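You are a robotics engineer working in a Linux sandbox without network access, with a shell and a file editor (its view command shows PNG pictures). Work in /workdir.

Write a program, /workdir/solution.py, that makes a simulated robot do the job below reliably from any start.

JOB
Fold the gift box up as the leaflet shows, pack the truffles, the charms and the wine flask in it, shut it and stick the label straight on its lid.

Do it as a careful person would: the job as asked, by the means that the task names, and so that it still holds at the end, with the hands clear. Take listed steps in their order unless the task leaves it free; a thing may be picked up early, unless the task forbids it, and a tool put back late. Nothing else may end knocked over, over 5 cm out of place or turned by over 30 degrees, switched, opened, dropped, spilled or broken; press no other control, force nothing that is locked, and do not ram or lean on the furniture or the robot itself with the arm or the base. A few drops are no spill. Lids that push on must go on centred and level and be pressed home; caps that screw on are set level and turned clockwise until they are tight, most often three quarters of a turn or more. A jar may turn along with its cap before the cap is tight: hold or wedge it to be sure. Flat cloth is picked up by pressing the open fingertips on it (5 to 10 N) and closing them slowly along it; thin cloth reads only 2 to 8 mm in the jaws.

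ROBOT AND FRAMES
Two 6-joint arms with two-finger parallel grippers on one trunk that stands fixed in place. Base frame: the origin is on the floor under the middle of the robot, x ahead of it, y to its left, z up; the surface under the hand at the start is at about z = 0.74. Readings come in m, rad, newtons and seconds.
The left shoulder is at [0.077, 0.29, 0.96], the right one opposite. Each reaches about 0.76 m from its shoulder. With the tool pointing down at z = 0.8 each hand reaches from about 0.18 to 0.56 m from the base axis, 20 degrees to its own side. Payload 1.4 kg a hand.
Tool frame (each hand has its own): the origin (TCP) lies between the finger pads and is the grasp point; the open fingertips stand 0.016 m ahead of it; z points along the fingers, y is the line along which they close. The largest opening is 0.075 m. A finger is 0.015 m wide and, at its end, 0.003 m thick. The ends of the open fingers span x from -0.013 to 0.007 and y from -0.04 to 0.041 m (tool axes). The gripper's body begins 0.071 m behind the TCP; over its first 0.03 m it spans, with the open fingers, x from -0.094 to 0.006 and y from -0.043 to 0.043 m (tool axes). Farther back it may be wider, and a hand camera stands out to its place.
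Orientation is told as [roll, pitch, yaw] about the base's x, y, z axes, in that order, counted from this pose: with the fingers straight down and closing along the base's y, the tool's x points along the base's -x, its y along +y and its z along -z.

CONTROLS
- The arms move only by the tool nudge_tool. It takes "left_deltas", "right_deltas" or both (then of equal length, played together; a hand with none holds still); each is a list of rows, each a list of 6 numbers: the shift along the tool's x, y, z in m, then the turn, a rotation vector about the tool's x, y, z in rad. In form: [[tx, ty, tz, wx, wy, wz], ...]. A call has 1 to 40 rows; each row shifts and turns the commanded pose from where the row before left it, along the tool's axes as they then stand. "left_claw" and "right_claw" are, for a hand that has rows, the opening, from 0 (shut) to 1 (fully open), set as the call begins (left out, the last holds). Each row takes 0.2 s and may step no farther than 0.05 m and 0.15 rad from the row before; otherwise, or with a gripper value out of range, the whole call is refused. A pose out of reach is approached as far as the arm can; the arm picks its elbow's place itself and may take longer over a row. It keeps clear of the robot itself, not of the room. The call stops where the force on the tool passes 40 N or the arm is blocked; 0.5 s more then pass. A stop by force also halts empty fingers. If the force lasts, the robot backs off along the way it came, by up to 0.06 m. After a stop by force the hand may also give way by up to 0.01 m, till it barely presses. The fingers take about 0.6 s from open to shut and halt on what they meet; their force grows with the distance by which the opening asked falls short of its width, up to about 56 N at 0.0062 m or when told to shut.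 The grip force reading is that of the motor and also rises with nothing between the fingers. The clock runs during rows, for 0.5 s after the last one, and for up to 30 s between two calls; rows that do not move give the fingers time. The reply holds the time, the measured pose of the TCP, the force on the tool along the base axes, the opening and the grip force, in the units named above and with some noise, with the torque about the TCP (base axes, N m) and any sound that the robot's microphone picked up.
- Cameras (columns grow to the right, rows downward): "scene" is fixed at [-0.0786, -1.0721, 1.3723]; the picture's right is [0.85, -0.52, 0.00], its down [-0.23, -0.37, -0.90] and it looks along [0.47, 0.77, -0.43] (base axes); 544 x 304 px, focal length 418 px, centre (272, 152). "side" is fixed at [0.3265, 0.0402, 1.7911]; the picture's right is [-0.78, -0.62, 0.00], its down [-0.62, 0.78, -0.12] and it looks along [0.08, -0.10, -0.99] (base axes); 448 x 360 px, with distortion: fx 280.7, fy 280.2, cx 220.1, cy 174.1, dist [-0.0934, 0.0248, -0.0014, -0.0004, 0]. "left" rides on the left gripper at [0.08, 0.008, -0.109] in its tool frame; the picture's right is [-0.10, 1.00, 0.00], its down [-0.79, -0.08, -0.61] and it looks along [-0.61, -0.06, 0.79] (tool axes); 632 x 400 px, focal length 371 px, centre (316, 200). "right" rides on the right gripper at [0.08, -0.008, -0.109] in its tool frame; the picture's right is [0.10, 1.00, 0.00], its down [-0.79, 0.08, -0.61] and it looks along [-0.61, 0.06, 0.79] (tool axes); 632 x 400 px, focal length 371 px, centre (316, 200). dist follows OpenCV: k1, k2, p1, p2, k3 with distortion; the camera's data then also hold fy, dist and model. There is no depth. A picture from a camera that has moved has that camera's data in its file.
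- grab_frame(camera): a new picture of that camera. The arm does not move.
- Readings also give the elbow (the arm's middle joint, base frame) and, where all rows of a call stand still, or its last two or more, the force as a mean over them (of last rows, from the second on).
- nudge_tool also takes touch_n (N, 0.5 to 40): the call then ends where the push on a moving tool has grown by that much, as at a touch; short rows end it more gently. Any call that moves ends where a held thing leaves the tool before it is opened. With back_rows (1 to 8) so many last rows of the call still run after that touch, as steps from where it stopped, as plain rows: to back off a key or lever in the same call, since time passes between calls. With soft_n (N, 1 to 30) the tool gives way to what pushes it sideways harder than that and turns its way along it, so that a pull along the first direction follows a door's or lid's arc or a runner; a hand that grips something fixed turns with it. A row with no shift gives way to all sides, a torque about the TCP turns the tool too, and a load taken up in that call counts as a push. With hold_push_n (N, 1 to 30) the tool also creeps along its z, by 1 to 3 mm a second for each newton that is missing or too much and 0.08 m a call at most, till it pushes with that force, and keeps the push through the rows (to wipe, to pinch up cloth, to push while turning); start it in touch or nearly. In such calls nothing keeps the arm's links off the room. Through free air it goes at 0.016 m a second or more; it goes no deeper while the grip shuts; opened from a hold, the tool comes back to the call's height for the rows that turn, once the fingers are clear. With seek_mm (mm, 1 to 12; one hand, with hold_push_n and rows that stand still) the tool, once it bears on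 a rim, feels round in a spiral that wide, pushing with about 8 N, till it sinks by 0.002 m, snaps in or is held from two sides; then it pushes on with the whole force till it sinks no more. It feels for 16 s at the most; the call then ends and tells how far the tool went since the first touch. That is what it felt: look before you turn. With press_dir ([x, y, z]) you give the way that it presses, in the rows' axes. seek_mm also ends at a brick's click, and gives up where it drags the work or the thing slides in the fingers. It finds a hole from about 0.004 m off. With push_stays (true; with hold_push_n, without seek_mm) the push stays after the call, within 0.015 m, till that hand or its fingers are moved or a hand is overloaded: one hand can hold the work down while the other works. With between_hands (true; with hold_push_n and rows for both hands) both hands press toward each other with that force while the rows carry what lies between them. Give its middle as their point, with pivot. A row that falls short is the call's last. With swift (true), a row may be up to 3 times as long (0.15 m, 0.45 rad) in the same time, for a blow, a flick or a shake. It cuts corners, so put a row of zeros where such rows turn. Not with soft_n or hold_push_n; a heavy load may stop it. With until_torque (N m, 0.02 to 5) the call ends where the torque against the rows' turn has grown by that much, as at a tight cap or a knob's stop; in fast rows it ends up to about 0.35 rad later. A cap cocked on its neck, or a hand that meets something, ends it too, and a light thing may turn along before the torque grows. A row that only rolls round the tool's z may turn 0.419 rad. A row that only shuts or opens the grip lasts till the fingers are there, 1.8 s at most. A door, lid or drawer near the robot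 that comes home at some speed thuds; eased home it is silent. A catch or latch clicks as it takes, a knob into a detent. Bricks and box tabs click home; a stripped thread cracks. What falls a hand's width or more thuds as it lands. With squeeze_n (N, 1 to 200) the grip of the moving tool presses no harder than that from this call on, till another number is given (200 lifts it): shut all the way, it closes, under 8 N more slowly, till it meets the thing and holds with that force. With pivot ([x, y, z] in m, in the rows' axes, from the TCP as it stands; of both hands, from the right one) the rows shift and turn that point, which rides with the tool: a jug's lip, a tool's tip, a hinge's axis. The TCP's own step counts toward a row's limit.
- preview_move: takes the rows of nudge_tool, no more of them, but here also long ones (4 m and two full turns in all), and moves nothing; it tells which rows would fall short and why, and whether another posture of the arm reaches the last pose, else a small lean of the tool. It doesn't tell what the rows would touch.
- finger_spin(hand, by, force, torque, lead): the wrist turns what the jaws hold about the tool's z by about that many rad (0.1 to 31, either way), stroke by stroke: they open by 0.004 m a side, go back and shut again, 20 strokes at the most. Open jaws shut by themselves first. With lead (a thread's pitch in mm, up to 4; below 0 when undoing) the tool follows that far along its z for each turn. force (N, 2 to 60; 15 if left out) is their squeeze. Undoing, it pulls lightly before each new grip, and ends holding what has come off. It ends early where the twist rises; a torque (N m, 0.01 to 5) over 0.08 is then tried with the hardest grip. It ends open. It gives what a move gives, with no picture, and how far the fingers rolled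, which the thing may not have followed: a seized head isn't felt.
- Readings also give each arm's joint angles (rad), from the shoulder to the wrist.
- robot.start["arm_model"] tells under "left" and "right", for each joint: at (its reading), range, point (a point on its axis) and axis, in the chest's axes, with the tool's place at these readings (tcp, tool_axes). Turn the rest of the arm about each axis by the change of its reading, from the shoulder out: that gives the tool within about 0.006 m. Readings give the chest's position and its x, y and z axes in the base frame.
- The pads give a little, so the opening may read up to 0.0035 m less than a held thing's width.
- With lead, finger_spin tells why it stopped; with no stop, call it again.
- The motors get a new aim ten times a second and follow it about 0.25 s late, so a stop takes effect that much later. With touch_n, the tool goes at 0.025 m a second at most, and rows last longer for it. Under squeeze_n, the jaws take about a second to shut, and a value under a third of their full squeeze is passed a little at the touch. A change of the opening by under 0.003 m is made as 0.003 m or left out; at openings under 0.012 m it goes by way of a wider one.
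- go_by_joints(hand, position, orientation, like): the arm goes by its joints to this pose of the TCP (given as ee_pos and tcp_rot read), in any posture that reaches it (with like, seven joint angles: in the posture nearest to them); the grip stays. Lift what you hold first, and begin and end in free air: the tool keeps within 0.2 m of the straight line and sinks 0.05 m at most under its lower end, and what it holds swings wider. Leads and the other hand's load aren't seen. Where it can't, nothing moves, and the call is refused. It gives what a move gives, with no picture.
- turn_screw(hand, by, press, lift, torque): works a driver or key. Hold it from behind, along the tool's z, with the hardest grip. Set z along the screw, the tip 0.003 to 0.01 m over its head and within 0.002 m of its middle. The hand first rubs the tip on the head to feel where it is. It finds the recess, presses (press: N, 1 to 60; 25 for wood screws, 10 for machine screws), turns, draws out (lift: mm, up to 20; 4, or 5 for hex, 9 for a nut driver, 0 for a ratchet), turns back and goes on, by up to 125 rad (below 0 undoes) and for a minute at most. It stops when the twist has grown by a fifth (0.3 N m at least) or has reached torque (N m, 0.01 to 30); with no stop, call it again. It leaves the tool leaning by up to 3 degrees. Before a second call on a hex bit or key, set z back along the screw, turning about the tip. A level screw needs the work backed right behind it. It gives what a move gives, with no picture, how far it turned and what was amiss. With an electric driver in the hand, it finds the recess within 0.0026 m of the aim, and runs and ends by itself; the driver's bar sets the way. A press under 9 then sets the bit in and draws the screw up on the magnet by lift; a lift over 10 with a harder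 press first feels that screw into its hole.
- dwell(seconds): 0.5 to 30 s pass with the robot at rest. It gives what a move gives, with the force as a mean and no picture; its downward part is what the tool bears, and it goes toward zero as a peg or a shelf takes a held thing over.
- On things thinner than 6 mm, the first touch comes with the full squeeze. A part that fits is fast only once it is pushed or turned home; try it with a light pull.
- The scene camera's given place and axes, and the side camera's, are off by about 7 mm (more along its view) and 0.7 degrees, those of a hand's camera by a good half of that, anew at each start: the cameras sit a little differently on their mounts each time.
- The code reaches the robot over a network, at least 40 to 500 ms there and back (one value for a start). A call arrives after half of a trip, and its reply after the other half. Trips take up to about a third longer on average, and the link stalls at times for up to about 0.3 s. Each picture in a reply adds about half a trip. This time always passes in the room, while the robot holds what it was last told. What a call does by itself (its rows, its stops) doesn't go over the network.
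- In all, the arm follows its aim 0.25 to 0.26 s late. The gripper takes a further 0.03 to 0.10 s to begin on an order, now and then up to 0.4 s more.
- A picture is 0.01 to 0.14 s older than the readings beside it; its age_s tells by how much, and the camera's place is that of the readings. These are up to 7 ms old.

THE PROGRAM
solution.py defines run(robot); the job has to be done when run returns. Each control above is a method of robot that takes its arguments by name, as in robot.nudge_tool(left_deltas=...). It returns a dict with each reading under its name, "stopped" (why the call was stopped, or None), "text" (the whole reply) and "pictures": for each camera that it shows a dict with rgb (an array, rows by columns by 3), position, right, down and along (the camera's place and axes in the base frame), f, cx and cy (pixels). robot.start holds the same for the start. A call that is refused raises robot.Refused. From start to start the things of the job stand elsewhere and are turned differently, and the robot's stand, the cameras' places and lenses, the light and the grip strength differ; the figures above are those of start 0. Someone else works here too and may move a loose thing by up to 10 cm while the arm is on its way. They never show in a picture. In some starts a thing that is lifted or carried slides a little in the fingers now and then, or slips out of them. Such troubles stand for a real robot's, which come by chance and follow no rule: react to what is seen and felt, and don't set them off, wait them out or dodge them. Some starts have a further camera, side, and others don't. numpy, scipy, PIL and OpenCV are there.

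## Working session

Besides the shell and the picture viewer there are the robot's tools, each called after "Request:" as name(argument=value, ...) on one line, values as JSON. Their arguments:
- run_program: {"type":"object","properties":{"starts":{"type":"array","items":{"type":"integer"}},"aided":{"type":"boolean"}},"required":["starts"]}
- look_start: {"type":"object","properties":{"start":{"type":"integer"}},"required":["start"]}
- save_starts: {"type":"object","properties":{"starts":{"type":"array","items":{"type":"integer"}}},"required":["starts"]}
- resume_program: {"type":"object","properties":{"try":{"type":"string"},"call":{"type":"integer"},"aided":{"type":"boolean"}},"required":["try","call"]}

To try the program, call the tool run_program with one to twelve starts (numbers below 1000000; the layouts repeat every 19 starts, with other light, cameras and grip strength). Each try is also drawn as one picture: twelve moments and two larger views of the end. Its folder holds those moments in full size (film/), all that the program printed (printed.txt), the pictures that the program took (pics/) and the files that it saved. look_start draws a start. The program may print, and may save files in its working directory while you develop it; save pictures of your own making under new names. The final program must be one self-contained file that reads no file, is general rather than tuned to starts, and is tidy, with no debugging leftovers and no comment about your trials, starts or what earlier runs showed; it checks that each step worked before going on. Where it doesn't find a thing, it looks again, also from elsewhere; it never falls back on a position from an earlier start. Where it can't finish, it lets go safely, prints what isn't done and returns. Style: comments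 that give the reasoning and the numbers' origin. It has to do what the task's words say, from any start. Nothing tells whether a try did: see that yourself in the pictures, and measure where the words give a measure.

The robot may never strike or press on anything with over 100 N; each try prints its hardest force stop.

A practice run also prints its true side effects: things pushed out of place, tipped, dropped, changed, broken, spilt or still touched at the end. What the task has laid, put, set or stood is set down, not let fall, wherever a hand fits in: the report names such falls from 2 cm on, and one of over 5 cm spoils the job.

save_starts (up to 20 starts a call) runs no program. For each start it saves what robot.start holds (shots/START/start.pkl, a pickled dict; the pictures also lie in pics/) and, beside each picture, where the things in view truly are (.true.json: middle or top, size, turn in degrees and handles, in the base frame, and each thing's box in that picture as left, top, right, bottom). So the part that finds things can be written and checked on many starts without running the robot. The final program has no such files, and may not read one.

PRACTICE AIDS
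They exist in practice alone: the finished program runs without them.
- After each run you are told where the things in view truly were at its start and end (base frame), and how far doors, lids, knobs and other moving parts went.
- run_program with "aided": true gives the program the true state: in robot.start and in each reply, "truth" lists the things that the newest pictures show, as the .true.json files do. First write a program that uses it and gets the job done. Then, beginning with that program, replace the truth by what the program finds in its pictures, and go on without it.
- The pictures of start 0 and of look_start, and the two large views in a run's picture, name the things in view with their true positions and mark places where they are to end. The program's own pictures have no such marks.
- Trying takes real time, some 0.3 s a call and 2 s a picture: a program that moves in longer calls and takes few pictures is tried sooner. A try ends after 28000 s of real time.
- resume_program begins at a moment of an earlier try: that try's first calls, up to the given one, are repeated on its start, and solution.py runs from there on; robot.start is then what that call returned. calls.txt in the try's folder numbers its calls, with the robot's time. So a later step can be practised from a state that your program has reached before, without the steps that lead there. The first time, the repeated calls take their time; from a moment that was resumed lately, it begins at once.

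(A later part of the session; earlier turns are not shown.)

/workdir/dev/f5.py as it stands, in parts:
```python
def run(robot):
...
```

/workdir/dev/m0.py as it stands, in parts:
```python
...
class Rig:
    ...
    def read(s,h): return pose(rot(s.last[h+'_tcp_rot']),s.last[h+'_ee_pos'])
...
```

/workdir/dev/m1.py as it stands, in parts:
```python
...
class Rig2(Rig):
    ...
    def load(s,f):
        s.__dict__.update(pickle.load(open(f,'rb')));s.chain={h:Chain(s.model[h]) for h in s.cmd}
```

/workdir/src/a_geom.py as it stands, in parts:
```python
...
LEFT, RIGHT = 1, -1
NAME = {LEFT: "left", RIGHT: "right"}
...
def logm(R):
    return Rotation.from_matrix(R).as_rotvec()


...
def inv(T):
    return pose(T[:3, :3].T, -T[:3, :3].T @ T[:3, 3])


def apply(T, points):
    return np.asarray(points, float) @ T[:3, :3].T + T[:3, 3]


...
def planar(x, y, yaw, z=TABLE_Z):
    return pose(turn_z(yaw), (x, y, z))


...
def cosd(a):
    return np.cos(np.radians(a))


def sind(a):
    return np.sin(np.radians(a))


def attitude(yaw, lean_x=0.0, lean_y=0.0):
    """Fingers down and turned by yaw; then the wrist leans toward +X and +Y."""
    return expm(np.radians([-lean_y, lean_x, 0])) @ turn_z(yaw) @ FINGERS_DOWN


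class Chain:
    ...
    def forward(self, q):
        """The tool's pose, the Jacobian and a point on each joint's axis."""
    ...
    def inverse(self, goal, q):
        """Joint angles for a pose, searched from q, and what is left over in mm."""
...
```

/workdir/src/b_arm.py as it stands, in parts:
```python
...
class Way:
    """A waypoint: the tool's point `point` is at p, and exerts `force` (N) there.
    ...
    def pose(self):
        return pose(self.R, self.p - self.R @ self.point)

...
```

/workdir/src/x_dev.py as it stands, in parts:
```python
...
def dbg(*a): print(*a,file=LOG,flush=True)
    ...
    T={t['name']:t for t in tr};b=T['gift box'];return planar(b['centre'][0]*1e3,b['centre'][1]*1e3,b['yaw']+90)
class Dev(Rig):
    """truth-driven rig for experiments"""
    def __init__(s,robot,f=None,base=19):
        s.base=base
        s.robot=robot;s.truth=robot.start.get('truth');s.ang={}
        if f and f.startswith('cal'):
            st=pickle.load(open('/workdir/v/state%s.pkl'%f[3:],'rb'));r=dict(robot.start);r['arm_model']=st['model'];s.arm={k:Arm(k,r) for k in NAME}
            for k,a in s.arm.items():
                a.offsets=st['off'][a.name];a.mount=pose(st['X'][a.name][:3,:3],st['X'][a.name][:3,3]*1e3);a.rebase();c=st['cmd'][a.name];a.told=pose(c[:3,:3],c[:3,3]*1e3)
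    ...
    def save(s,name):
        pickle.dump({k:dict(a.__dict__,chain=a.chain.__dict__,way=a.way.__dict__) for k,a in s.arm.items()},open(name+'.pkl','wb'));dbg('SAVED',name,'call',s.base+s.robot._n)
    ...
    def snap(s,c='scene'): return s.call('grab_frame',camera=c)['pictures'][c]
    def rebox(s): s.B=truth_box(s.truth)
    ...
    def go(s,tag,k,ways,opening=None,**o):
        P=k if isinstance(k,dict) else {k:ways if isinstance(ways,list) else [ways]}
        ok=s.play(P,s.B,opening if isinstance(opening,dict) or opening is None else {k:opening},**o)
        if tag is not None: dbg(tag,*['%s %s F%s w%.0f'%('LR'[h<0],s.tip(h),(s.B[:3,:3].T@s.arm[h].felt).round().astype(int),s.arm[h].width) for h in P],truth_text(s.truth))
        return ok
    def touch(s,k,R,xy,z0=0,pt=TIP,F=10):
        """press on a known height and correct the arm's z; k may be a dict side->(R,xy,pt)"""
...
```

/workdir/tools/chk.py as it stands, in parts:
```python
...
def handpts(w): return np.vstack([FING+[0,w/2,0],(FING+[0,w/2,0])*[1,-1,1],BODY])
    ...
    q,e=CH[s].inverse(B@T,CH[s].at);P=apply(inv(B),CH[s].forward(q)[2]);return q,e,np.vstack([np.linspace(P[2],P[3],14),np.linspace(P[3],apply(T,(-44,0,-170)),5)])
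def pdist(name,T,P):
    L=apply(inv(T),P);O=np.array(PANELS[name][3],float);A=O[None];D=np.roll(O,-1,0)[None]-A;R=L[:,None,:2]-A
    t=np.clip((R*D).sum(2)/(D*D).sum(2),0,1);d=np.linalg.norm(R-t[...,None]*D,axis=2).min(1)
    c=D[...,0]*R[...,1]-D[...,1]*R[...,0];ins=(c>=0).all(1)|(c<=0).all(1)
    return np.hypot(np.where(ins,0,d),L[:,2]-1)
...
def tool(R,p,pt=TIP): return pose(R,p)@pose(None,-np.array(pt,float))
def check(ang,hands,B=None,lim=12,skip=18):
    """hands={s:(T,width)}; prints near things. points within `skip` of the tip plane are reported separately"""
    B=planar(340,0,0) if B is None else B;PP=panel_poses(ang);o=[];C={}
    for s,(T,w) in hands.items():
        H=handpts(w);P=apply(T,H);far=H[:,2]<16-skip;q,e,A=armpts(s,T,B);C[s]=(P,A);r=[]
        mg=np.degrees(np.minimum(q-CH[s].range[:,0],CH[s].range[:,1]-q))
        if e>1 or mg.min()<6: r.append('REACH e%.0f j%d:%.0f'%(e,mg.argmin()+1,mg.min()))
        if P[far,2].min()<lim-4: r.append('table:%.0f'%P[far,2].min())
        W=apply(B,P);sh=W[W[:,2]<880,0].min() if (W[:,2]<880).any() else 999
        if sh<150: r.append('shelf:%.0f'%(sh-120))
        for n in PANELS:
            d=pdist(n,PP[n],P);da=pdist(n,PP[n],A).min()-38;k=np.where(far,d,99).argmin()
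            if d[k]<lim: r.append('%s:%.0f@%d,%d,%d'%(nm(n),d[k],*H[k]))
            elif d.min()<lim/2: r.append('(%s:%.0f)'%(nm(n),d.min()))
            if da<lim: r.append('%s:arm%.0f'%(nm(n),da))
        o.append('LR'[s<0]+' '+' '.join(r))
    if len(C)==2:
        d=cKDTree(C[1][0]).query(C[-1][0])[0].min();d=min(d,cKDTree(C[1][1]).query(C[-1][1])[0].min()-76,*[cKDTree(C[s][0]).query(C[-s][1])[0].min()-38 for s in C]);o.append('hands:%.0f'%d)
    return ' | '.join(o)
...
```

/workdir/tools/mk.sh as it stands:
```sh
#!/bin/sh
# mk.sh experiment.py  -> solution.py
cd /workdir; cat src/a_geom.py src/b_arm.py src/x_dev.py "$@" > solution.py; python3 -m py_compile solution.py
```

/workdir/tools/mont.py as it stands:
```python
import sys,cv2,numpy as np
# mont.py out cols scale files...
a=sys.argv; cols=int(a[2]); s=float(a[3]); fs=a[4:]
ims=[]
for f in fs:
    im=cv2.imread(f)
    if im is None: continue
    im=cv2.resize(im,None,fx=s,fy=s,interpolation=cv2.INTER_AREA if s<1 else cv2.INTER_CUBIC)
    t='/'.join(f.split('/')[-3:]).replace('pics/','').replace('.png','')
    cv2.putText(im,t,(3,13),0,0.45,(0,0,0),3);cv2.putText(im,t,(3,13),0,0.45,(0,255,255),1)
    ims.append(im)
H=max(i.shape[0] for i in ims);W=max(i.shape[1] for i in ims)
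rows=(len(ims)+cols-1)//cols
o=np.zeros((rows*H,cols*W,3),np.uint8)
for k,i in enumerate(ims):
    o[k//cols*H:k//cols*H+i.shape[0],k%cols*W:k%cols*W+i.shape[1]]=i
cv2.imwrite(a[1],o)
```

Request:
resume_program(try="012_start7", call=19, aided=true)

```text
start 7: the program ran to its end; ended at 73 s after 46 calls; force stops 0; side effects: none; picture: runs/028_start7/film.png
truly, at the start (base frame, m): gift box middle [0.383, 0.024, 0.741], turned -70.0 degrees; truffles middle [0.388, 0.352, 0.753], turned 74.0 degrees; gift box inside top [0.387, 0.026, 0.743], turned -70.0 degrees; charms middle [0.47, 0.328, 0.753], turned 74.0 degrees; wine flask middle [0.307, 0.376, 0.755], turned 164.0 degrees; label middle [0.395, -0.358, 0.815], turned -105.0 degrees; gift box left inner wall middle [0.313, 0.218, 0.741], turned to 0.0 degrees (shut 90.0, open 0.0); gift box left wall top middle [0.326, 0.182, 0.741], turned to 0.0 degrees (shut 90.0, open 0.0); gift box left outer wall middle [0.339, 0.146, 0.741], turned to -0.0 degrees (shut 90.0, open 0.0); gift box front wall middle [0.297, -0.007, 0.741], turned to 0.0 degrees (shut 90.0, open 0.0); gift box right front ear middle [0.338, -0.115, 0.741], turned to -0.0 degrees (shut 90.0, open 0.0); gift box left back ear middle [0.429, 0.164, 0.741], turned to 0.0 degrees (shut 90.0, open 0.0); gift box left front ear middle [0.259, 0.101, 0.741], turned to -0.0 degrees (shut 90.0, open 0.0); gift tray middle [0.388, 0.352, 0.746], turned 74.0 degrees; gift box right outer wall middle [0.428, -0.097, 0.741], turned to -0.0 degrees (shut 90.0, open 0.0); gift box left lid wing middle [0.517, 0.189, 0.741], turned to 0.0 degrees (shut 90.0, open 0.0)
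truly, at the end (base frame, m): gift box middle [0.383, 0.024, 0.741], turned -70.0 degrees; truffles middle [0.388, 0.352, 0.753], turned 74.0 degrees; gift box inside top [0.387, 0.026, 0.743], turned -70.0 degrees; charms middle [0.47, 0.328, 0.753], turned 74.0 degrees; wine flask middle [0.307, 0.376, 0.755], turned 164.0 degrees; label middle [0.395, -0.358, 0.815], turned -105.0 degrees; gift box back wall middle [0.47, 0.056, 0.741], turned to -0.0 degrees (shut 90.0, open 0.0); gift box left front ear middle [0.259, 0.101, 0.741], turned to -0.0 degrees (shut 90.0, open 0.0); gift box left back ear middle [0.429, 0.164, 0.741], turned to 0.0 degrees (shut 90.0, open 0.0); gift box right back ear middle [0.508, -0.053, 0.741], turned to 0.0 degrees (shut 90.0, open 0.0); gift box front wall middle [0.297, -0.007, 0.741], turned to 0.0 degrees (shut 90.0, open 0.0); gift box lid middle [0.555, 0.087, 0.741], turned to -0.0 degrees (shut 90.0, open 0.0); gift box left outer wall middle [0.339, 0.146, 0.741], turned to -0.0 degrees (shut 90.0, open 0.0); gift box right outer wall middle [0.428, -0.097, 0.741], turned to -0.0 degrees (shut 90.0, open 0.0); gift box left wall top middle [0.326, 0.182, 0.741], turned to 0.0 degrees (shut 90.0, open 0.0); gift box left lid wing middle [0.517, 0.189, 0.741], turned to 0.0 degrees (shut 90.0, open 0.0)
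truly, parts that move: gift box left inner wall turns from 90 (shut) to 0 (open) degrees: 0 at the start, 0 to 0 on the way, 0 at the end; gift box left wall top turns from 90 (shut) to 0 (open) degrees: 0 at the start, 0 to 0 on the way, 0 at the end; gift box left outer wall turns from 90 (shut) to 0 (open) degrees: -0 at the start, -0 to -0 on the way, -0 at the end; gift box front wall turns from 90 (shut) to 0 (open) degrees: 0 at the start, 0 to 0 on the way, 0 at the end; gift box right front ear turns from 90 (shut) to 0 (open) degrees: -0 at the start, -0 to -0 on the way, -0 at the end; gift box left back ear turns from 90 (shut) to 0 (open) degrees: 0 at the start, 0 to 0 on the way, 0 at the end; gift box left front ear turns from 90 (shut) to 0 (open) degrees: -0 at the start, -0 to -0 on the way, -0 at the end; gift box right outer wall turns from 90 (shut) to 0 (open) degrees: -0 at the start, -0 to -0 on the way, -0 at the end
```

```bash
cd /workdir; cat $(ls -d runs/*|tail -1)/dbg.txt
```

```text
   !! left hand out of reach, approached as far as the arm can: row 13 (row 13: the arm would meet the other arm; short by 0.006 m and 0.017 rad)
 R [ 40.3   5.1 148.2] F[-2 -1  0] w0 L [-115.6  105.9  153.0] F[-1  3  0] w40 box(383 24 741 y20 t0)
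   !! left hand out of reach, approached as far as the arm can: row 1 (row 1: the arm would meet the other arm; short by 0.012 m and 0.0 rad)
  touch -1 dz -143.9 Fz -0.4
  touch 1 dz -150.6 Fz -0.3
   !! left hand out of reach, approached as far as the arm can: row 1 (row 1: the arm would meet the other arm; short by 0.036 m and 0.017 rad) right hand out of reach, approached as far as the arm can: row 1 (row 1: joint 4 at its end 
  touch -1 dz -7.3 Fz -0.2
  touch 1 dz -8.9 Fz -0.7
   !! left hand out of reach, approached as far as the arm can: row 1 (row 1: the arm would meet the other arm; short by 0.004 m and 0.0 rad)
  touch -1 dz -1.5 Fz 0.2
  touch 1 dz -1.8 Fz -0.9
SAVED s1 call 25
   !! left hand out of reach, approached as far as the arm can: row 1 (row 1: the arm would meet the other arm; short by 0.021 m and 0.017 rad) right hand out of reach, approached as far as the arm can: row 1 (row 1: the arm would meet 
   !! left hand out of reach, approached as far as the arm can: row 1 (row 1: the arm would meet the other arm; short by 0.01 m and 0.0 rad)
  touch 1 dz 0.0 Fz -0.2
   !! left hand out of reach, approached as far as the arm can: row 1 (row 1: the arm would meet the other arm; short by 0.011 m and 0.0 rad)
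  touch 1 dz 0.0 Fz -0.4
   !! left hand out of reach, approached as far as the arm can: row 1 (row 1: the arm would meet the other arm; short by 0.011 m and 0.0 rad)
  touch 1 dz 0.0 Fz -0.4
   !! left hand out of reach, approached as far as the arm can: row 1 (row 1: the arm would meet the other arm; short by 0.031 m and 0.017 rad)
sl L [-114.2  101.0    2.6] F[0 2 0] w40 box(383 24 741 y20 t0)
   !! left hand out of reach, approached as far as the arm can: row 1 (row 1: the arm would meet the other arm; short by 0.011 m and 0.035 rad) right hand out of reach, approached as far as the arm can: row 1 (row 1: the arm would meet 
in L [-114.1  100.9    2.6] F[-1  0  0] w40 R [56.2 13.2  1.7] F[0 0 0] w0 box(383 24 741 y20 t0)
   !! left hand out of reach, approached as far as the arm can: row 1 (row 1: the arm would meet the other arm; short by 0.038 m and 0.105 rad)
up L [-114.1  101.0    2.7] F[0 1 0] w40 box(383 24 741 y20 t0)
   !! left hand out of reach, approached as far as the arm can: row 1 (row 1: the arm would meet the other arm; short by 0.036 m and 0.017 rad)
   !! left hand out of reach, approached as far as the arm can: row 1 (row 1: the arm would meet the other arm; short by 0.009 m and 0.0 rad) right hand out of reach, approached as far as the arm can: row 1 (row 1: the arm would meet th
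   !! left hand out of reach, approached as far as the arm can: row 1 (row 1: the arm would meet the other arm; short by 0.01 m and 0.0 rad)
  touch 1 dz -0.1 Fz -0.8
   !! left hand out of reach, approached as far as the arm can: row 1 (row 1: the arm would meet the other arm; short by 0.01 m and 0.0 rad)
  touch 1 dz 0.0 Fz -0.2
   !! left hand out of reach, approached as far as the arm can: row 1 (row 1: the arm would meet the other arm; short by 0.01 m and 0.0 rad)
  touch 1 dz 0.0 Fz -0.2
   !! left hand out of reach, approached as far as the arm can: row 1 (row 1: the arm would meet the other arm; short by 0.033 m and 0.017 rad)
sl L [-114.1  100.9    2.6] F[-1  0  1] w40 box(383 24 741 y20 t0)
   !! left hand out of reach, approached as far as the arm can: row 1 (row 1: the arm would meet the other arm; short by 0.012 m and 0.035 rad) right hand out of reach, approached as far as the arm can: row 1 (row 1: the arm would meet 
in L [-114.1  100.9    2.6] F[1 0 0] w40 R [55.2 12.7  0.1] F[2 0 0] w0 box(383 24 741 y20 t0)
   !! left hand out of reach, approached as far as the arm can: row 1 (row 1: the arm would meet the other arm; short by 0.043 m and 0.14 rad)
up L [-114.1  100.9    2.6] F[0 0 0] w40 box(383 24 741 y20 t0)
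   !! left hand out of reach, approached as far as the arm can: row 1 (row 1: the arm would meet the other arm; short by 0.036 m and 0.017 rad)
   !! left hand out of reach, approached as far as the arm can: row 1 (row 1: the arm would meet the other arm; short by 0.009 m and 0.017 rad) right hand out of reach, approached as far as the arm can: row 1 (row 1: the arm would meet 
   !! left hand out of reach, approached as far as the arm can: row 1 (row 1: the arm would meet the other arm; short by 0.01 m and 0.017 rad)
  touch 1 dz 0.0 Fz -0.3
   !! left hand out of reach, approached as far as the arm can: row 1 (row 1: the arm would meet the other arm; short by 0.01 m and 0.017 rad)
  touch 1 dz -0.0 Fz 0.3
   !! left hand out of reach, approached as far as the arm can: row 1 (row 1: the arm would meet the other arm; short by 0.01 m and 0.017 rad)
  touch 1 dz 0.0 Fz -0.2
   !! left hand out of reach, approached as far as the arm can: row 1 (row 1: the arm would meet the other arm; short by 0.031 m and 0.035 rad)
sl L [-114.1  100.9    2.6] F[ 0  1 -1] w40 box(383 24 741 y20 t0)
   !! left hand out of reach, approached as far as the arm can: row 1 (row 1: the arm would meet the other arm; short by 0.013 m and 0.035 rad) right hand out of reach, approached as far as the arm can: row 1 (row 1: the arm would meet 
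in L [-114.1  100.9    2.6] F[1 0 0] w40 R [54.8 12.7 -1.1] F[2 1 0] w0 box(383 24 741 y20 t0)
   !! left hand out of reach, approached as far as the arm can: row 1 (row 1: the arm would meet the other arm; short by 0.043 m and 0.105 rad)
up L [-114.1  100.9    2.6] F[1 1 0] w40 box(383 24 741 y20 t0)
   !! left hand out of reach, approached as far as the arm can: row 1 (row 1: the arm would meet the other arm; short by 0.036 m and 0.035 rad)
   !! left hand out of reach, approached as far as the arm can: row 1 (row 1: the arm would meet the other arm; short by 0.009 m and 0.017 rad) right hand out of reach, approached as far as the arm can: row 1 (row 1: the arm would meet 
   !! left hand out of reach, approached as far as the arm can: row 1 (row 1: the arm would meet the other arm; short by 0.01 m and 0.017 rad)
  touch 1 dz 0.0 Fz -0.9
   !! left hand out of reach, approached as far as the arm can: row 1 (row 1: the arm would meet the other arm; short by 0.01 m and 0.017 rad)
  touch 1 dz 0.0 Fz -0.7
   !! left hand out of reach, approached as far as the arm can: row 1 (row 1: the arm would meet the other arm; short by 0.011 m and 0.017 rad)
  touch 1 dz 0.0 Fz -0.4
   !! left hand out of reach, approached as far as the arm can: row 1 (row 1: the arm would meet the other arm; short by 0.032 m and 0.052 rad)
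sl L [-114.1  100.9    2.6] F[ 0 -1  0] w40 box(383 24 741 y20 t0)
   !! left hand out of reach, approached as far as the arm can: row 1 (row 1: the arm would meet the other arm; short by 0.012 m and 0.052 rad) right hand out of reach, approached as far as the arm can: row 1 (row 1: the arm would meet 
in L [-114.1  100.9    2.6] F[-1 -1 -1] w40 R [53.3 12.6 -3.1] F[4 0 0] w0 box(383 24 741 y20 t0)
   !! left hand out of reach, approached as far as the arm can: row 1 (row 1: the arm would meet the other arm; short by 0.022 m and 0.087 rad)
up L [-114.1  100.9    2.6] F[0 0 0] w40 box(383 24 741 y20 t0)
   !! left hand out of reach, approached as far as the arm can: row 1 (row 1: the arm would meet the other arm; short by 0.037 m and 0.052 rad)
   !! left hand out of reach, approached as far as the arm can: row 1 (row 1: the arm would meet the other arm; short by 0.009 m and 0.0 rad) right hand out of reach, approached as far as the arm can: row 1 (row 1: the arm would meet th
   !! left hand out of reach, approached as far as the arm can: row 1 (row 1: the arm would meet the other arm; short by 0.01 m and 0.0 rad)
  touch 1 dz -0.1 Fz 0.4
   !! left hand out of reach, approached as far as the arm can: row 1 (row 1: the arm would meet the other arm; short by 0.01 m and 0.0 rad)
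  touch 1 dz 0.1 Fz -0.3
   !! left hand out of reach, approached as far as the arm can: row 1 (row 1: the arm would meet the other arm; short by 0.01 m and 0.0 rad)
  touch 1 dz -0.0 Fz 0.3
   !! left hand out of reach, approached as far as the arm can: row 1 (row 1: the arm would meet the other arm; short by 0.032 m and 0.017 rad)
sl L [-114.1  100.9    2.6] F[0 0 0] w40 box(383 24 741 y20 t0)
   !! left hand out of reach, approached as far as the arm can: row 1 (row 1: the arm would meet the other arm; short by 0.014 m and 0.052 rad) right hand out of reach, approached as far as the arm can: row 1 (row 1: the arm would meet 
in L [-114.1  100.9    2.6] F[0 0 0] w40 R [52.9 12.4 -4.3] F[ 2  0 -1] w0 box(383 24 741 y20 t0)
   !! left hand out of reach, approached as far as the arm can: row 1 (row 1: the arm would meet the other arm; short by 0.033 m and 0.122 rad)
up L [-114.1  100.9    2.6] F[0 1 1] w40 box(383 24 741 y20 t0)
   !! left hand out of reach, approached as far as the arm can: row 1 (row 1: the arm would meet the other arm; short by 0.036 m and 0.017 rad)
```

```bash
cd /workdir; python3 - <<'E'
s=open('src/x_dev.py').read()
s=s.replace("        return ok\n","        if not ok and not s.lax: dbg('ABORT');s.snap();raise Abort\n        return ok\n").replace("class Dev(Rig):","class Abort(Exception): pass\ndef run(robot):\n    try: main(robot)\n    except Abort: pass\nclass Dev(Rig):\n    lax=False")
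open('src/x_dev.py','w').write(s)
E
cat > dev/f6.py <<'E'
def main(robot):
    g=Dev(robot,'cal7');rng=np.random.default_rng(1);D=[]
    def rows(T0,Ts):
        o=[]
        for T in Ts: d=inv(T0)@T;o.append([*map(float,d[:3,3]/1e3),*map(float,logm(d[:3,:3]))]);T0=T
        return o
    g.go(None,{s:[Way(attitude(0),(-40,s*250,200))] for s in NAME},None)
    def ok(s,T): return g.arm[s].chain.inverse(T,g.arm[s].chain.at)[1]<.5
    while len(D)<420:
        A={s:attitude(-s*rng.uniform(-35,120),rng.uniform(-40,15),s*rng.uniform(-15,48)) for s in NAME}
        if len(D)<330:
            p=np.array([rng.uniform(300,460),rng.uniform(-90,0),rng.uniform(740,860)]);a=rng.uniform(-80,80);d=np.array([sind(a),cosd(a),0]);dz=[0,0,rng.uniform(-60,90)]
            P={RIGHT:[Way(A[RIGHT],p).pose()]*37,LEFT:[Way(A[LEFT],p+dz+d*(260-8*i)+[0,max(0,6-i)*25,0]).pose() for i in range(37)]}
            if not(ok(RIGHT,P[RIGHT][0]) and ok(LEFT,P[LEFT][8]) and ok(LEFT,P[LEFT][0]) and ok(LEFT,P[LEFT][25])): continue
        else:
            p=np.array([360,rng.uniform(-150,280),rng.choice([740,rng.uniform(740,900)])]);P={LEFT:[Way(A[LEFT],p-[7*i,0,0]).pose() for i in range(37)],RIGHT:[Way(attitude(0),(350,-450,950)).pose()]*37}
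            if not(ok(LEFT,P[LEFT][0]) and ok(LEFT,P[LEFT][20])): continue
        try: r=robot.preview_move(**{NAME[s]+'_deltas':rows(g.arm[s].told,P[s]) for s in NAME});D.append((P,r['text']))
        except robot.Refused as e: D.append((P,'REF '+str(e)))
    pickle.dump(D,open('D.pkl','wb'))
    for i in(0,1,2,400): dbg(D[i][1][:500])
E
tools/mk.sh dev/f6.py
```

```text
(no output)
```

Request:
resume_program(try="012_start7", call=19, aided=true)

```text
start 7: the program ran to its end; ended at 118 s after 421 calls; force stops 0; side effects: none; picture: runs/029_start7/film.png
truly, at the start (base frame, m): gift box middle [0.383, 0.024, 0.741], turned -70.0 degrees; truffles middle [0.388, 0.352, 0.753], turned 74.0 degrees; gift box inside top [0.387, 0.026, 0.743], turned -70.0 degrees; charms middle [0.47, 0.328, 0.753], turned 74.0 degrees; wine flask middle [0.307, 0.376, 0.755], turned 164.0 degrees; label middle [0.395, -0.358, 0.815], turned -105.0 degrees; gift box left inner wall middle [0.313, 0.218, 0.741], turned to 0.0 degrees (shut 90.0, open 0.0); gift box left wall top middle [0.326, 0.182, 0.741], turned to 0.0 degrees (shut 90.0, open 0.0); gift box left outer wall middle [0.339, 0.146, 0.741], turned to -0.0 degrees (shut 90.0, open 0.0); gift box front wall middle [0.297, -0.007, 0.741], turned to 0.0 degrees (shut 90.0, open 0.0); gift box right front ear middle [0.338, -0.115, 0.741], turned to -0.0 degrees (shut 90.0, open 0.0); gift box left back ear middle [0.429, 0.164, 0.741], turned to 0.0 degrees (shut 90.0, open 0.0); gift box left front ear middle [0.259, 0.101, 0.741], turned to -0.0 degrees (shut 90.0, open 0.0); gift tray middle [0.388, 0.352, 0.746], turned 74.0 degrees; gift box right outer wall middle [0.428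, -0.097, 0.741], turned to -0.0 degrees (shut 90.0, open 0.0); gift box left lid wing middle [0.517, 0.189, 0.741], turned to 0.0 degrees (shut 90.0, open 0.0)
truly, at the end (base frame, m): gift box middle [0.383, 0.024, 0.741], turned -70.0 degrees; truffles middle [0.388, 0.352, 0.753], turned 74.0 degrees; gift box inside top [0.387, 0.026, 0.743], turned -70.0 degrees; charms middle [0.47, 0.328, 0.753], turned 74.0 degrees; wine flask middle [0.307, 0.376, 0.755], turned 164.0 degrees; label middle [0.395, -0.358, 0.815], turned -105.0 degrees; gift box left inner wall middle [0.313, 0.218, 0.741], turned to 0.0 degrees (shut 90.0, open 0.0); gift box right inner wall middle [0.454, -0.169, 0.741], turned to 0.0 degrees (shut 90.0, open 0.0); gift box left wall top middle [0.326, 0.182, 0.741], turned to 0.0 degrees (shut 90.0, open 0.0); gift box right wall top middle [0.441, -0.133, 0.741], turned to 0.0 degrees (shut 90.0, open 0.0); label feeder middle [0.437, -0.369, 0.777], turned -105.0 degrees; gift box left outer wall middle [0.339, 0.146, 0.741], turned to -0.0 degrees (shut 90.0, open 0.0); gift box right outer wall middle [0.428, -0.097, 0.741], turned to -0.0 degrees (shut 90.0, open 0.0); gift box left front ear middle [0.259, 0.101, 0.741], turned to -0.0 degrees (shut 90.0, open 0.0); gift box right front ear middle [0.338, -0.115, 0.741], turned to -0.0 degrees (shut 90.0, open 0.0); gift tray middle [0.388, 0.352, 0.746], turned 74.0 degrees
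truly, parts that move: gift box left inner wall turns from 90 (shut) to 0 (open) degrees: 0 at the start, 0 to 0 on the way, 0 at the end; gift box left wall top turns from 90 (shut) to 0 (open) degrees: 0 at the start, 0 to 0 on the way, 0 at the end; gift box left outer wall turns from 90 (shut) to 0 (open) degrees: -0 at the start, -0 to -0 on the way, -0 at the end; gift box front wall turns from 90 (shut) to 0 (open) degrees: 0 at the start, 0 to 0 on the way, 0 at the end; gift box right front ear turns from 90 (shut) to 0 (open) degrees: -0 at the start, -0 to -0 on the way, -0 at the end; gift box left back ear turns from 90 (shut) to 0 (open) degrees: 0 at the start, 0 to 0 on the way, 0 at the end; gift box left front ear turns from 90 (shut) to 0 (open) degrees: -0 at the start, -0 to -0 on the way, -0 at the end; gift box right outer wall turns from 90 (shut) to 0 (open) degrees: -0 at the start, -0 to -0 on the way, -0 at the end
```

```bash
cd /workdir; cat $(ls -d runs/*|tail -1)/dbg.txt
```

```text
left hand would fall short: row 21, 22, 23, 24, 25, 26, 27, 28, 29, 30, 31, 32, 33, 34, 35, 36, 37 (row 21: the arm would meet the other arm; short by 0.008 m and 0.0 rad; another posture of the arm reaches the last pose)
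left hand would fall short: row 1, 2, 3, 4, 5, 6, 7, 8, 9, 10, 11, 12, 13, 14, 15, 16, 17, 18, 19, 20, 21, 22, 23, 24, 25, 26, 27, 28, 29, 30, 31, 32, 33, 34, 35, 36, 37 (row 1: the arm would meet the robot's body; short by 0.132 m and 0.873 rad; another posture of the arm reaches the last pose)
left hand would fall short: row 27, 28, 29, 30, 31, 32, 33, 34, 35, 36, 37 (row 27: the arm would meet the other arm; short by 0.009 m and 0.0 rad; another posture of the arm reaches the last pose)
left hand would fall short: row 10, 11, 12, 13, 14, 15, 16, 17, 18, 19, 20, 21, 22, 23, 24, 25, 26, 27, 28, 29, 30, 31, 32, 33, 34, 35, 36, 37 (row 10: the arm would meet the robot's body; short by 0.008 m and 0.0 rad; no clear posture reaches the last pose from here)
```

```bash
cd /workdir; cat > tools/selfcol.py <<'E'
import sys,re;sys.path.insert(0,'/workdir/tools')
from chk import *
D=pickle.load(open('/workdir/runs/029_start7/D.pkl','rb'));st=pickle.load(open('/workdir/v/state7.pkl','rb'))
AA=[];BB=[]
for P,t in D:
    m=re.search(r'left hand would fall short.*?\(row (\d+): ([^;]*); short by ([\d.]+) m and ([\d.]+)',t)
    if not m or 'right hand would' in t: continue
    k=int(m[1])-1
    if k<1 or float(m[3])>.012: continue
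    T=P[1][k].copy();d=P[1][k][:3,3]-P[1][k-1][:3,3];T[:3,3]-=d/np.linalg.norm(d)*float(m[3])*1e3*.5
    if 'other arm' in m[2]: AA.append((T,P[-1][k]))
    elif 'body' in m[2]: BB.append(T)
def frames(s,T):
    q,e=CH[s].inverse(T,CH[s].at);return CH[s].forward(q)[2]
if __name__=='__main__':
  print(len(AA),len(BB));H=handpts(75);o=[]
  for L,R in AA:
    a,b=apply(L,H),apply(R,H);d,i=cKDTree(a).query(b);k=d.argmin();PL,PR=frames(1,L),frames(-1,R)
    fa=lambda P,T:np.vstack([np.linspace(P[2],P[3],20),np.linspace(P[3],apply(T,(-44,0,-131)),10)])
    o.append((d[k],*H[i[k]],*H[k],cKDTree(fa(PL,L)).query(fa(PR,R))[0].min()))
  o=np.array(o);print(np.percentile(o[:,0],[2,10,25,50,75,90,98]),np.percentile(o[:,7],[2,10,25,50,75]));print(o[np.argsort(o[:,0])][::9].round().astype(int))
  o=[]
  for T in BB:
    W=apply(T,H);d=np.hypot(np.maximum(W[:,0]-120,0),np.maximum(W[:,2]-870,0));k=d.argmin();o.append((d[k],*H[k],*W[k]))
  o=np.array(o);print(o[np.argsort(o[:,0])][::3].round().astype(int))
E
python3 tools/selfcol.py
```

```text
165 85
[ 0.0  0.1  0.2  0.2  2.9 23.4 45.7] [ 97.4 107.5 114.9 124.4 136.6]
[[   0  -38  -22  -55  -72  -29  -55  102]
 [   0  -61  -43  -41   -8   60  -41  112]
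 [   0  -15   38  -27  -75  -38  -54  109]
 [   0  -57  -33  -71  -85   12  -55  110]
 [   0   -4   -2  -55  -42  -42  -41  107]
 [   0  -77  -38  -51  -11  -57  -33  113]
 [   0  -31  -22  -80  -51  -55  -43  118]
 [   0  -38   10  -80  -30   51  -41  100]
 [   0   -8   40    0  -19   51  -21  124]
 [   0  -94  -43 -100  -45   38  -33  131]
 [   0   -1   22  -55  -13   39    7   97]
 [   0    2  -43 -101  -78  -50  -55  126]
 [   0   -4  -43  -71  -67   50  -43  129]
 [   1  -92  -45  -75  -92   -7  -65  131]
 [   4   -6  -40   16  -12   61  -52  161]
 [  13   16  -15 -123  -91  -52  -54  139]
 [  22  -85  -38  -51  -46   43 -101  126]
 [  26  -65  -54  -48  -94  -43 -100  168]
 [  50  -94  -43 -100  -92   12  -55  170]]
[[   0   90  -24  -96  120  272  867]
 [   0   80   24 -100  120 -107  862]
 [   0   83  -24 -127  118  -47  783]
 [   4   96   24  -93  104  252  874]
 [  14   96   12  -93  125  147  883]
 [  19   96   24  -93   49    9  889]
 [  23    6  -40   16  138  142  885]
 [  27   96  -24  -93  147  306  864]
 [  28  -59  -26 -177  145 -196  882]
 [  28  -44  -30 -166  146 -145  882]
 [  30    6  -58  -31  149 -126  879]
 [  31   96  -24 -127  151  177  867]
 [  33   96  -24  -93  153   83  827]
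 [  33   96  -24 -127  153   34  830]
 [  34  -92  -50  -79  150  188  887]
 [  35   96  -24  -93  155  229  858]
 [  37   96  -24 -127  157  -18  840]
 [  38    6  -61  -36  158   37  874]
 [  38  -46  -57  -48  158   -1  875]
 [  41   96  -24 -127  161  188  800]
 [  42   96   24 -127  162  346  836]
 [  42   96  -24 -127  162   56  843]
 [  43   96  -24 -127  163  109  825]
 [  43   96   24 -127  163   -2  856]
 [  43    6  -62  -54  163  200  833]
 [  46   96   24 -127  166  361  844]
 [  51  -91  -52  -54  171  -20  827]
 [  52  -91  -52  -54  172  164  858]
 [  91   96  -24  -93  118  275  961]]
```

```bash
cd /workdir; cat > /tmp/a.py <<'E'
import sys;sys.path.insert(0,'tools')
from selfcol import *
def pts(s,T):
    P=frames(s,T);return P[2],P[3],T
data=[(pts(1,L),pts(-1,R)) for L,R in AA]
t=np.linspace(0,1,12)[:,None]
def segs(p,x):
    E,W,T=p;a=apply(T,x[0:3]);b=apply(T,x[3:6]);c=apply(T,x[6:9])
    return np.vstack([E+(W-E)*t,W+(a-W)*t,a+(b-a)*t,c[None]]),np.r_[[x[9]]*12,[x[10]]*12,[x[11]]*12,x[12]]
def res(x,full=False):
    o=[];w=[]
    for l,r in data:
        A,ra=segs(l,x);B,rb=segs(r,x);d=np.linalg.norm(A[:,None]-B,axis=2)-ra[:,None]-rb;o.append(d.min());w.append(np.array(np.unravel_index(d.argmin(),d.shape))//12)
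    return (np.array(o),np.array(w)) if full else np.array(o)
best=None
for x0 in([-44,0,-131,-44,0,-60,80,0,-109,50,55,50,20],[-44,0,-131,0,0,-20,80,0,-109,50,55,45,25],[-44,0,-166,-44,0,-100,0,0,0,60,60,55,10]):
    r=least_squares(res,np.array(x0,float),loss='soft_l1',f_scale=3);e,w=res(r.x,True);print(r.x,np.percentile(e,[2,10,50,90,98]),{tuple(map(int,k)):int(n) for k,n in zip(*np.unique(np.sort(w,1),axis=0,return_counts=True))})
B=planar(383,24,20)
for x in (r.x,):
  L=B@tool(attitude(-90,-4,0),(-114,101,2.6),(0,-20,16));R=B@tool(attitude(60,10,-30),(56,13,1.7))
  A,ra=segs(pts(1,L),x);C,rb=segs(pts(-1,R),x);d=np.linalg.norm(A[:,None]-C,axis=2)-ra[:,None]-rb;print(d.min(),np.unravel_index(d.argmin(),d.shape),frames(1,L),frames(-1,R))
E
python3 /tmp/a.py
```

```text
[ -46.8   -0.2 -171.9  -45.6  -10.4  -90.7   63.5  -16.1 -100.8   46.4   68.2   39.6    1.7] [-24.3 -13.7  -0.5  17.6  53.7] {(0, 1): 5, (1, 1): 89, (1, 2): 43, (1, 3): 8, (2, 2): 18, (2, 3): 2}
[ -48.2   -0.4 -166.3  -40.6  -48.7  -42.0   72.7  -14.7  -97.1   46.5   67.0   14.0   -5.0] [-20.5 -10.7  -0.2  21.8  46.2] {(0, 1): 5, (1, 1): 113, (1, 2): 28, (1, 3): 7, (2, 2): 12}
[ -46.7   -0.6 -173.1  -48.9    1.0 -111.2   -7.6  -42.4   15.1   45.6   68.3   43.2   22.0] [-23.9 -12.6  -0.3  19.0  42.1] {(0, 1): 5, (1, 1): 80, (1, 2): 34, (1, 3): 1, (2, 2): 11, (2, 3): 22, (3, 3): 12}
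41.820780166968646 (np.int64(21), np.int64(3)) [[  60.0  300.0  919.1]
 [  72.4  284.3  960.0]
 [ 156.9  176.4 1185.6]
 [ 262.1   42.3  999.8]
 [ 287.6    9.9  926.7]
 [ 265.5   41.8  890.6]] [[  60.0 -300.0  919.1]
 [  76.2 -288.2  960.0]
 [ 289.4 -133.2  946.6]
 [ 491.0   13.4  985.5]
 [ 521.5   35.5  910.5]
 [ 478.1   26.7  881.4]]
```

```bash
cd /workdir; cat > /tmp/a.py <<'E'
import sys;sys.path.insert(0,'tools')
from selfcol import *
def pts(s,T):
    q,e=CH[s].inverse(T,CH[s].at);_,J,P=CH[s].forward(q);return P,J[3:].T,T
B=planar(383,24,20)
AA.append((B@tool(attitude(-90,-4,0),(-114,101,2.6),(0,-20,16)),B@tool(attitude(60,10,-30),(56,13,1.7))))
data=[(pts(1,L),pts(-1,R)) for L,R in AA]
t=np.linspace(0,1,8)[:,None];names='fore j4 link4 j5 roll body cam'.split()
def segs(p,x):
    P,A,T=p;c=apply(T,(-44,0,-170));u=P[4]-apply(T,(-44,0,-166));u/=np.linalg.norm(u);f=P[3]-P[2];f/=np.linalg.norm(f);n=np.cross(f,A[3]);n*=np.sign(n[2])
    S=[(P[2]+n*x[0],P[3]+n*x[1]-f*x[2]),(P[3]-A[3]*x[3],P[3]+A[3]*x[3]),(P[3]+u*x[4],c+u*x[5]),(c-u*x[6],c+u*x[7]),(c,apply(T,(-44,0,x[8]))),(apply(T,(x[9],0,x[11])),apply(T,(x[10],0,x[11]))),(apply(T,(x[12],0,x[13])),)*2]
    return np.vstack([a+(b-a)*t for a,b in S]),np.repeat(x[14:21],8)
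G=np.arange(56)//8
def res(x,full=False,ex=5):
    o=[];w=[];M=np.where((G[:,None]>=ex)&(G>=ex),1e3,0)
    for l,r in data:
        A,ra=segs(l,x);B,rb=segs(r,x);d=np.linalg.norm(A[:,None]-B,axis=2)-ra[:,None]-rb+M;o.append(d.min());w.append(np.array(np.unravel_index(d.argmin(),d.shape))//8)
    return (np.array(o),np.array(w)) if full else np.r_[o,(x-x0)/8]
x0=np.array([40,0,0,15,20,50,0,60,-100,-70,-20,-70,80,-109,45,45,40,45,45,45,35.])
for ex in(4,5,7):
    r=least_squares(res,x0,loss='soft_l1',f_scale=3,kwargs=dict(ex=ex));e,w=res(r.x,True,ex);print(ex,r.x.round().tolist(),np.percentile(e,[2,10,50,90,98]),e[-1].round(),{names[k[0]]+'-'+names[k[1]]:int(n) for k,n in zip(*np.unique(np.sort(w,1),axis=0,return_counts=True))})
E
python3 /tmp/a.py
```

```text
4 [24.0, 4.0, -15.0, 3.0, 23.0, 60.0, 10.0, 54.0, -102.0, -41.0, -40.0, -50.0, 94.0, -125.0, 35.0, 50.0, 37.0, 36.0, 35.0, 69.0, 10.0] [-14.6  -7.7   0.0   8.2  17.2] 35.0 {'fore-link4': 5, 'j4-link4': 28, 'link4-link4': 38, 'link4-j5': 15, 'link4-roll': 6, 'link4-body': 38, 'link4-cam': 3, 'j5-body': 31, 'j5-cam': 2}
5 [89.0, -1.0, -18.0, 10.0, 35.0, 64.0, 7.0, 56.0, -104.0, -42.0, -42.0, -52.0, 92.0, -126.0, 47.0, 40.0, 35.0, 34.0, -7.0, 69.0, 9.0] [-15.3  -7.4  -0.1   7.6  12.4] 38.0 {'fore-link4': 25, 'fore-body': 1, 'j4-link4': 14, 'link4-link4': 35, 'link4-j5': 16, 'link4-body': 35, 'link4-cam': 3, 'j5-body': 25, 'j5-cam': 2, 'roll-body': 10}
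7 [62.0, 6.0, 4.0, 13.0, -11.0, 21.0, -11.0, 19.0, -96.0, 37.0, -35.0, -99.0, 82.0, -112.0, 54.0, 43.0, 59.0, 60.0, 45.0, 14.0, -111.0] [-23.0 -13.1  -0.4  21.3  41.3] 40.0 {'fore-fore': 2, 'fore-link4': 6, 'link4-link4': 59, 'link4-j5': 16, 'link4-roll': 35, 'link4-body': 7, 'j5-roll': 15, 'roll-roll': 23, 'roll-body': 3}
```

```bash
cd /workdir; ls runs/028_start7/film runs/028_start7/pics | head -30; python3 tools/mont.py v/a.png 2 1 $(ls runs/028_start7/film/*|sed -n '2p;6p') runs/028_start7/pics/*_scene.png runs/028_start7/pics/*left.png
```

```text
runs/028_start7/film:
00_27s.png
01_34s.png
02_39s.png
03_45s.png
04_50s.png
05_55s.png
06_55s.png
07_60s.png
08_66s.png
09_71s.png
10_73s.png
11_73s.png

runs/028_start7/pics:
031_left.json
031_left.png
079_scene.json
079_scene.png
```

View /workdir/v/a.png

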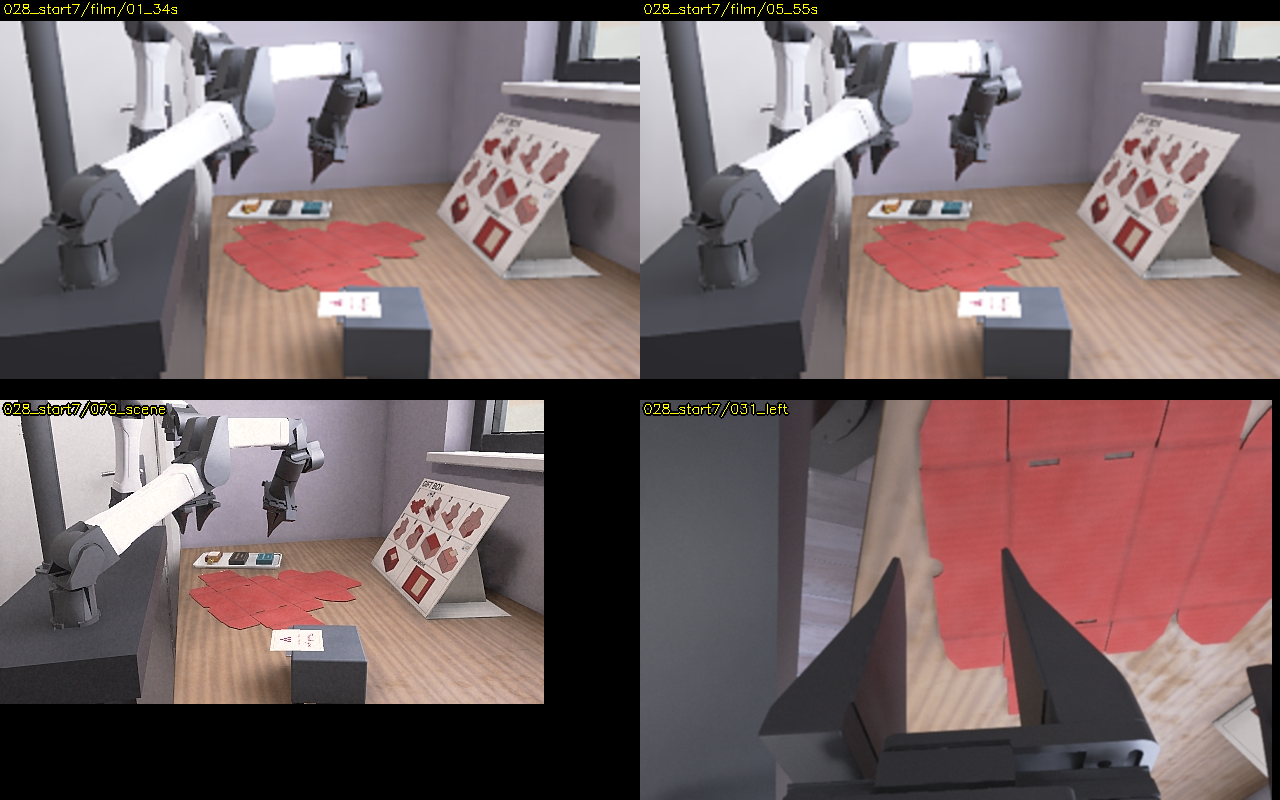

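```bash
cd /workdir; python3 - <<'E'
s=open('tools/chk.py').read()
s=s.replace("def pdist(",'''_t=np.linspace(0,1,8)[:,None];_G=np.arange(56)//8;_X=[60,0,-18,10,33,63,7,56,-104,-42,-42,-52,92,-126,45,42,35,34,20,69,9]
def ctl(s,T):
    """spheres of the controller's self-collision model, T in base frame"""
    x=_X;q,e=CH[s].inverse(T,CH[s].at);_,J,P=CH[s].forward(q);A=J[3:].T;c=apply(T,(-44,0,-170));u=P[4]-apply(T,(-44,0,-166));u/=np.linalg.norm(u);f=P[3]-P[2];f/=np.linalg.norm(f);n=np.cross(f,A[3]);n*=np.sign(n[2])
    S=[(P[2]+n*x[0],P[3]+n*x[1]-f*x[2]),(P[3]-A[3]*x[3],P[3]+A[3]*x[3]),(P[3]+u*x[4],c+u*x[5]),(c-u*x[6],c+u*x[7]),(c,apply(T,(-44,0,x[8]))),(apply(T,(x[9],0,x[11])),apply(T,(x[10],0,x[11]))),(apply(T,(x[12],0,x[13])),)*2]
    return np.vstack([a+(b-a)*_t for a,b in S]),np.repeat(x[14:21],8),e,np.degrees(np.minimum(q-CH[s].range[:,0],CH[s].range[:,1]-q))
def ctld(a,b): return (np.linalg.norm(a[0][:,None]-b[0],axis=2)-a[1][:,None]-b[1]+np.where((_G[:,None]>=5)&(_G>=5),1e3,0)).min()
def shelf(W): return np.hypot(np.maximum(W[:,0]-120,0),np.maximum(W[:,2]-870,0)).min()-48
def pdist(''')
s=s.replace("""W=apply(B,P);sh=W[W[:,2]<880,0].min() if (W[:,2]<880).any() else 999
        if sh<150: r.append('shelf:%.0f'%(sh-120))""","""sh=shelf(apply(B,P))
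        if sh<10: r.append('shelf:%.0f'%sh)""")
s=s.replace("o.append('hands:%.0f'%d)","o.append('hands:%.0f ctl:%.0f'%(d,ctld(*[ctl(s,B@hands[s][0]) for s in C])))")
open('tools/chk.py','w').write(s)
E
cat > /tmp/a.py <<'E'
import sys;sys.path.insert(0,'tools')
from chk import *
import itertools
B=planar(383,24,20);print(check({},{1:(tool(attitude(-90,-4,0),(-115.6,105.9,153),(0,-20,16)),40),-1:(tool(attitude(60,10,-30),(40.3,5.1,148)),0)},B))
Bs=[planar(*a) for a in((383,-24,-20),(442,-60,-30),(463,-120,-9),(320,-120,-23),(432,60,-19),(369,80,-31),(330,0,0),(440,0,0))]
w=40;Y=55;WT=[tool(attitude(-90,l,0),(-56.5-71*cosd(th)+dx,Y,71*sind(th)),(0,-w/2,16)) for th,l,dx in((0,-4,0),(40,-15,0),(10,8,55))]
tree=cKDTree(np.vstack([apply(T,handpts(w)) for T in WT[:2]]));H=handpts(0);o=[];CW=[[ctl(1,B@T) for T in WT] for B in Bs]
for hy,yaw,lx,ly in itertools.product((10,),(0,30,60,75,90,110),(-20,-10,0,10),(-25,-35,-45)):
    T=tool(attitude(yaw,lx,ly),(15,hy,2));P=apply(T,H);d=tree.query(P)[0].min();z=P[H[:,2]<-20,2].min()
    if d<10 or z<8: continue
    C=[ctl(-1,B@T) for B in Bs];c=[min(ctld(a,b) for a in cw) for b,cw in zip(C,CW)];e=[k[2]<1 and k[3].min()>8 for k in C];o.append((sum(e),round(min(c)),round(d),round(z),yaw,lx,ly,''.join('.x'[not k] for k in e)))
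for x in sorted(o,key=lambda x:(-x[0],-min(x[1],x[2])))[:10]: print(x)
E
python3 /tmp/a.py
```

```text
L  | R REACH e67 j4:9 | hands:65 ctl:35
(np.int64(8), 13, 11, 16, 0, 0, -45, '........')
(np.int64(8), 4, 50, 15, 30, 10, -45, '........')
(np.int64(8), 1, 40, 16, 30, 0, -45, '........')
(np.int64(8), -6, 38, 21, 30, 10, -35, '........')
(np.int64(8), -7, 45, 15, 60, 10, -45, '........')
(np.int64(8), -9, 31, 16, 30, -10, -45, '........')
(np.int64(8), -11, 31, 12, 60, 0, -45, '........')
(np.int64(8), -11, 42, 8, 75, 10, -45, '........')
(np.int64(8), -16, 25, 27, 30, 10, -25, '........')
(np.int64(8), -19, 27, 22, 30, 0, -35, '........')
```

```bash
cd /workdir; sed -i 's/(10,8,55))/(10,-16,55))/; s/itertools.product((10,),(0,30,60,75,90,110),(-20,-10,0,10),(-25,-35,-45))/itertools.product((10,),(15,30,45,60,75),(-10,0,5,10),(-35,-42,-48))/' /tmp/a.py; python3 /tmp/a.py | tail -10
```

```text
(np.int64(8), 56, 53, 11, 30, 10, -48, '........')
(np.int64(8), 51, 52, 13, 45, 10, -48, '........')
(np.int64(8), 50, 48, 13, 30, 5, -48, '........')
(np.int64(8), 51, 46, 16, 30, 10, -42, '........')
(np.int64(8), 46, 52, 17, 45, 10, -42, '........')
(np.int64(8), 42, 45, 14, 45, 5, -48, '........')
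(np.int64(8), 44, 41, 17, 30, 5, -42, '........')
(np.int64(8), 61, 40, 11, 15, 10, -48, '........')
(np.int64(8), 40, 52, 21, 45, 10, -35, '........')
(np.int64(8), 39, 45, 18, 60, 10, -42, '........')
```

```bash
cd /workdir; cat >> src/a_geom.py <<'E'


def lowest(R, width=0.0):
    """The corner of the fingertips (11 mm wide, 3 mm thick) that touches down first."""
    corners = np.array([(x, g * (width / 2 + 2.5), 16) for x in (-6, 5.5) for g in (-1, 1)])
    heights = corners @ R[2]
    return corners[heights < heights.min() + 0.3].mean(0)
E
cat > dev/f5.py <<'E'
def main(robot):
    g=Dev(robot,'cal7');s=-1;H=attitude(s*35,8,-s*40);hc=lowest(H);hp=(15,s*10,1.5);w=40;pad=(0,-s*w/2,16);Y=s*55
    R=attitude(-90*s,-4,0)
    g.go('',{-s:[Way(H,(15,-s*60,120),hc),Way(H,(15,s*10,20),hc)],s:[Way(R,(-136,Y+s*80,150),pad),Way(R,(-136,Y,20),pad)]},None,opening={-s:0,s:w})
    g.touch(-s,H,hp[:2],1.5,hc);g.snap(NAME[s]);g.save('s1')
    for lean,N in((4,8),(4,11),(4,14),(0,14),(10,14),(4,18)):
        R=attitude(-90*s,-lean,0);g.rebox()
        g.go(None,{s:[Way(R,(-135,Y,15),pad)],-s:[Way(H,hp,hc,force=(0,0,-26))]},None)
        g.touch(s,R,(-135,Y),0,pad,7)
        g.go('sl',s,[Way(R,(-135,Y,0),pad,(0,0,-4)),Way(R,(-125,Y,0),pad,(3,0,-4),step=4,rest=1)])
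        g.go('in',{s:[Way(R,(-127.5,Y,0),pad,(N,0,-3),rest=1)],-s:[Way(H,hp,hc,force=(-N/3,0,-26))]},None)
        for ths in((3,6),(9,12),(16,20),(27,35)):
            g.go('up',s,[Way(attitude(-90*s,-lean-th/3,0),(-56.5-71*cosd(th),Y,71*sind(th)),pad,(N*min(1,1.8-th/25),0,min(th/4,2))) for th in ths])
            if g.ang['F']<ths[1]/3: break
        else: break
        g.go(None,s,Way(R,(-135,Y,40),pad))
    g.snap();g.save('s2')
E
tools/mk.sh dev/f5.py
```

```text
(no output)
```

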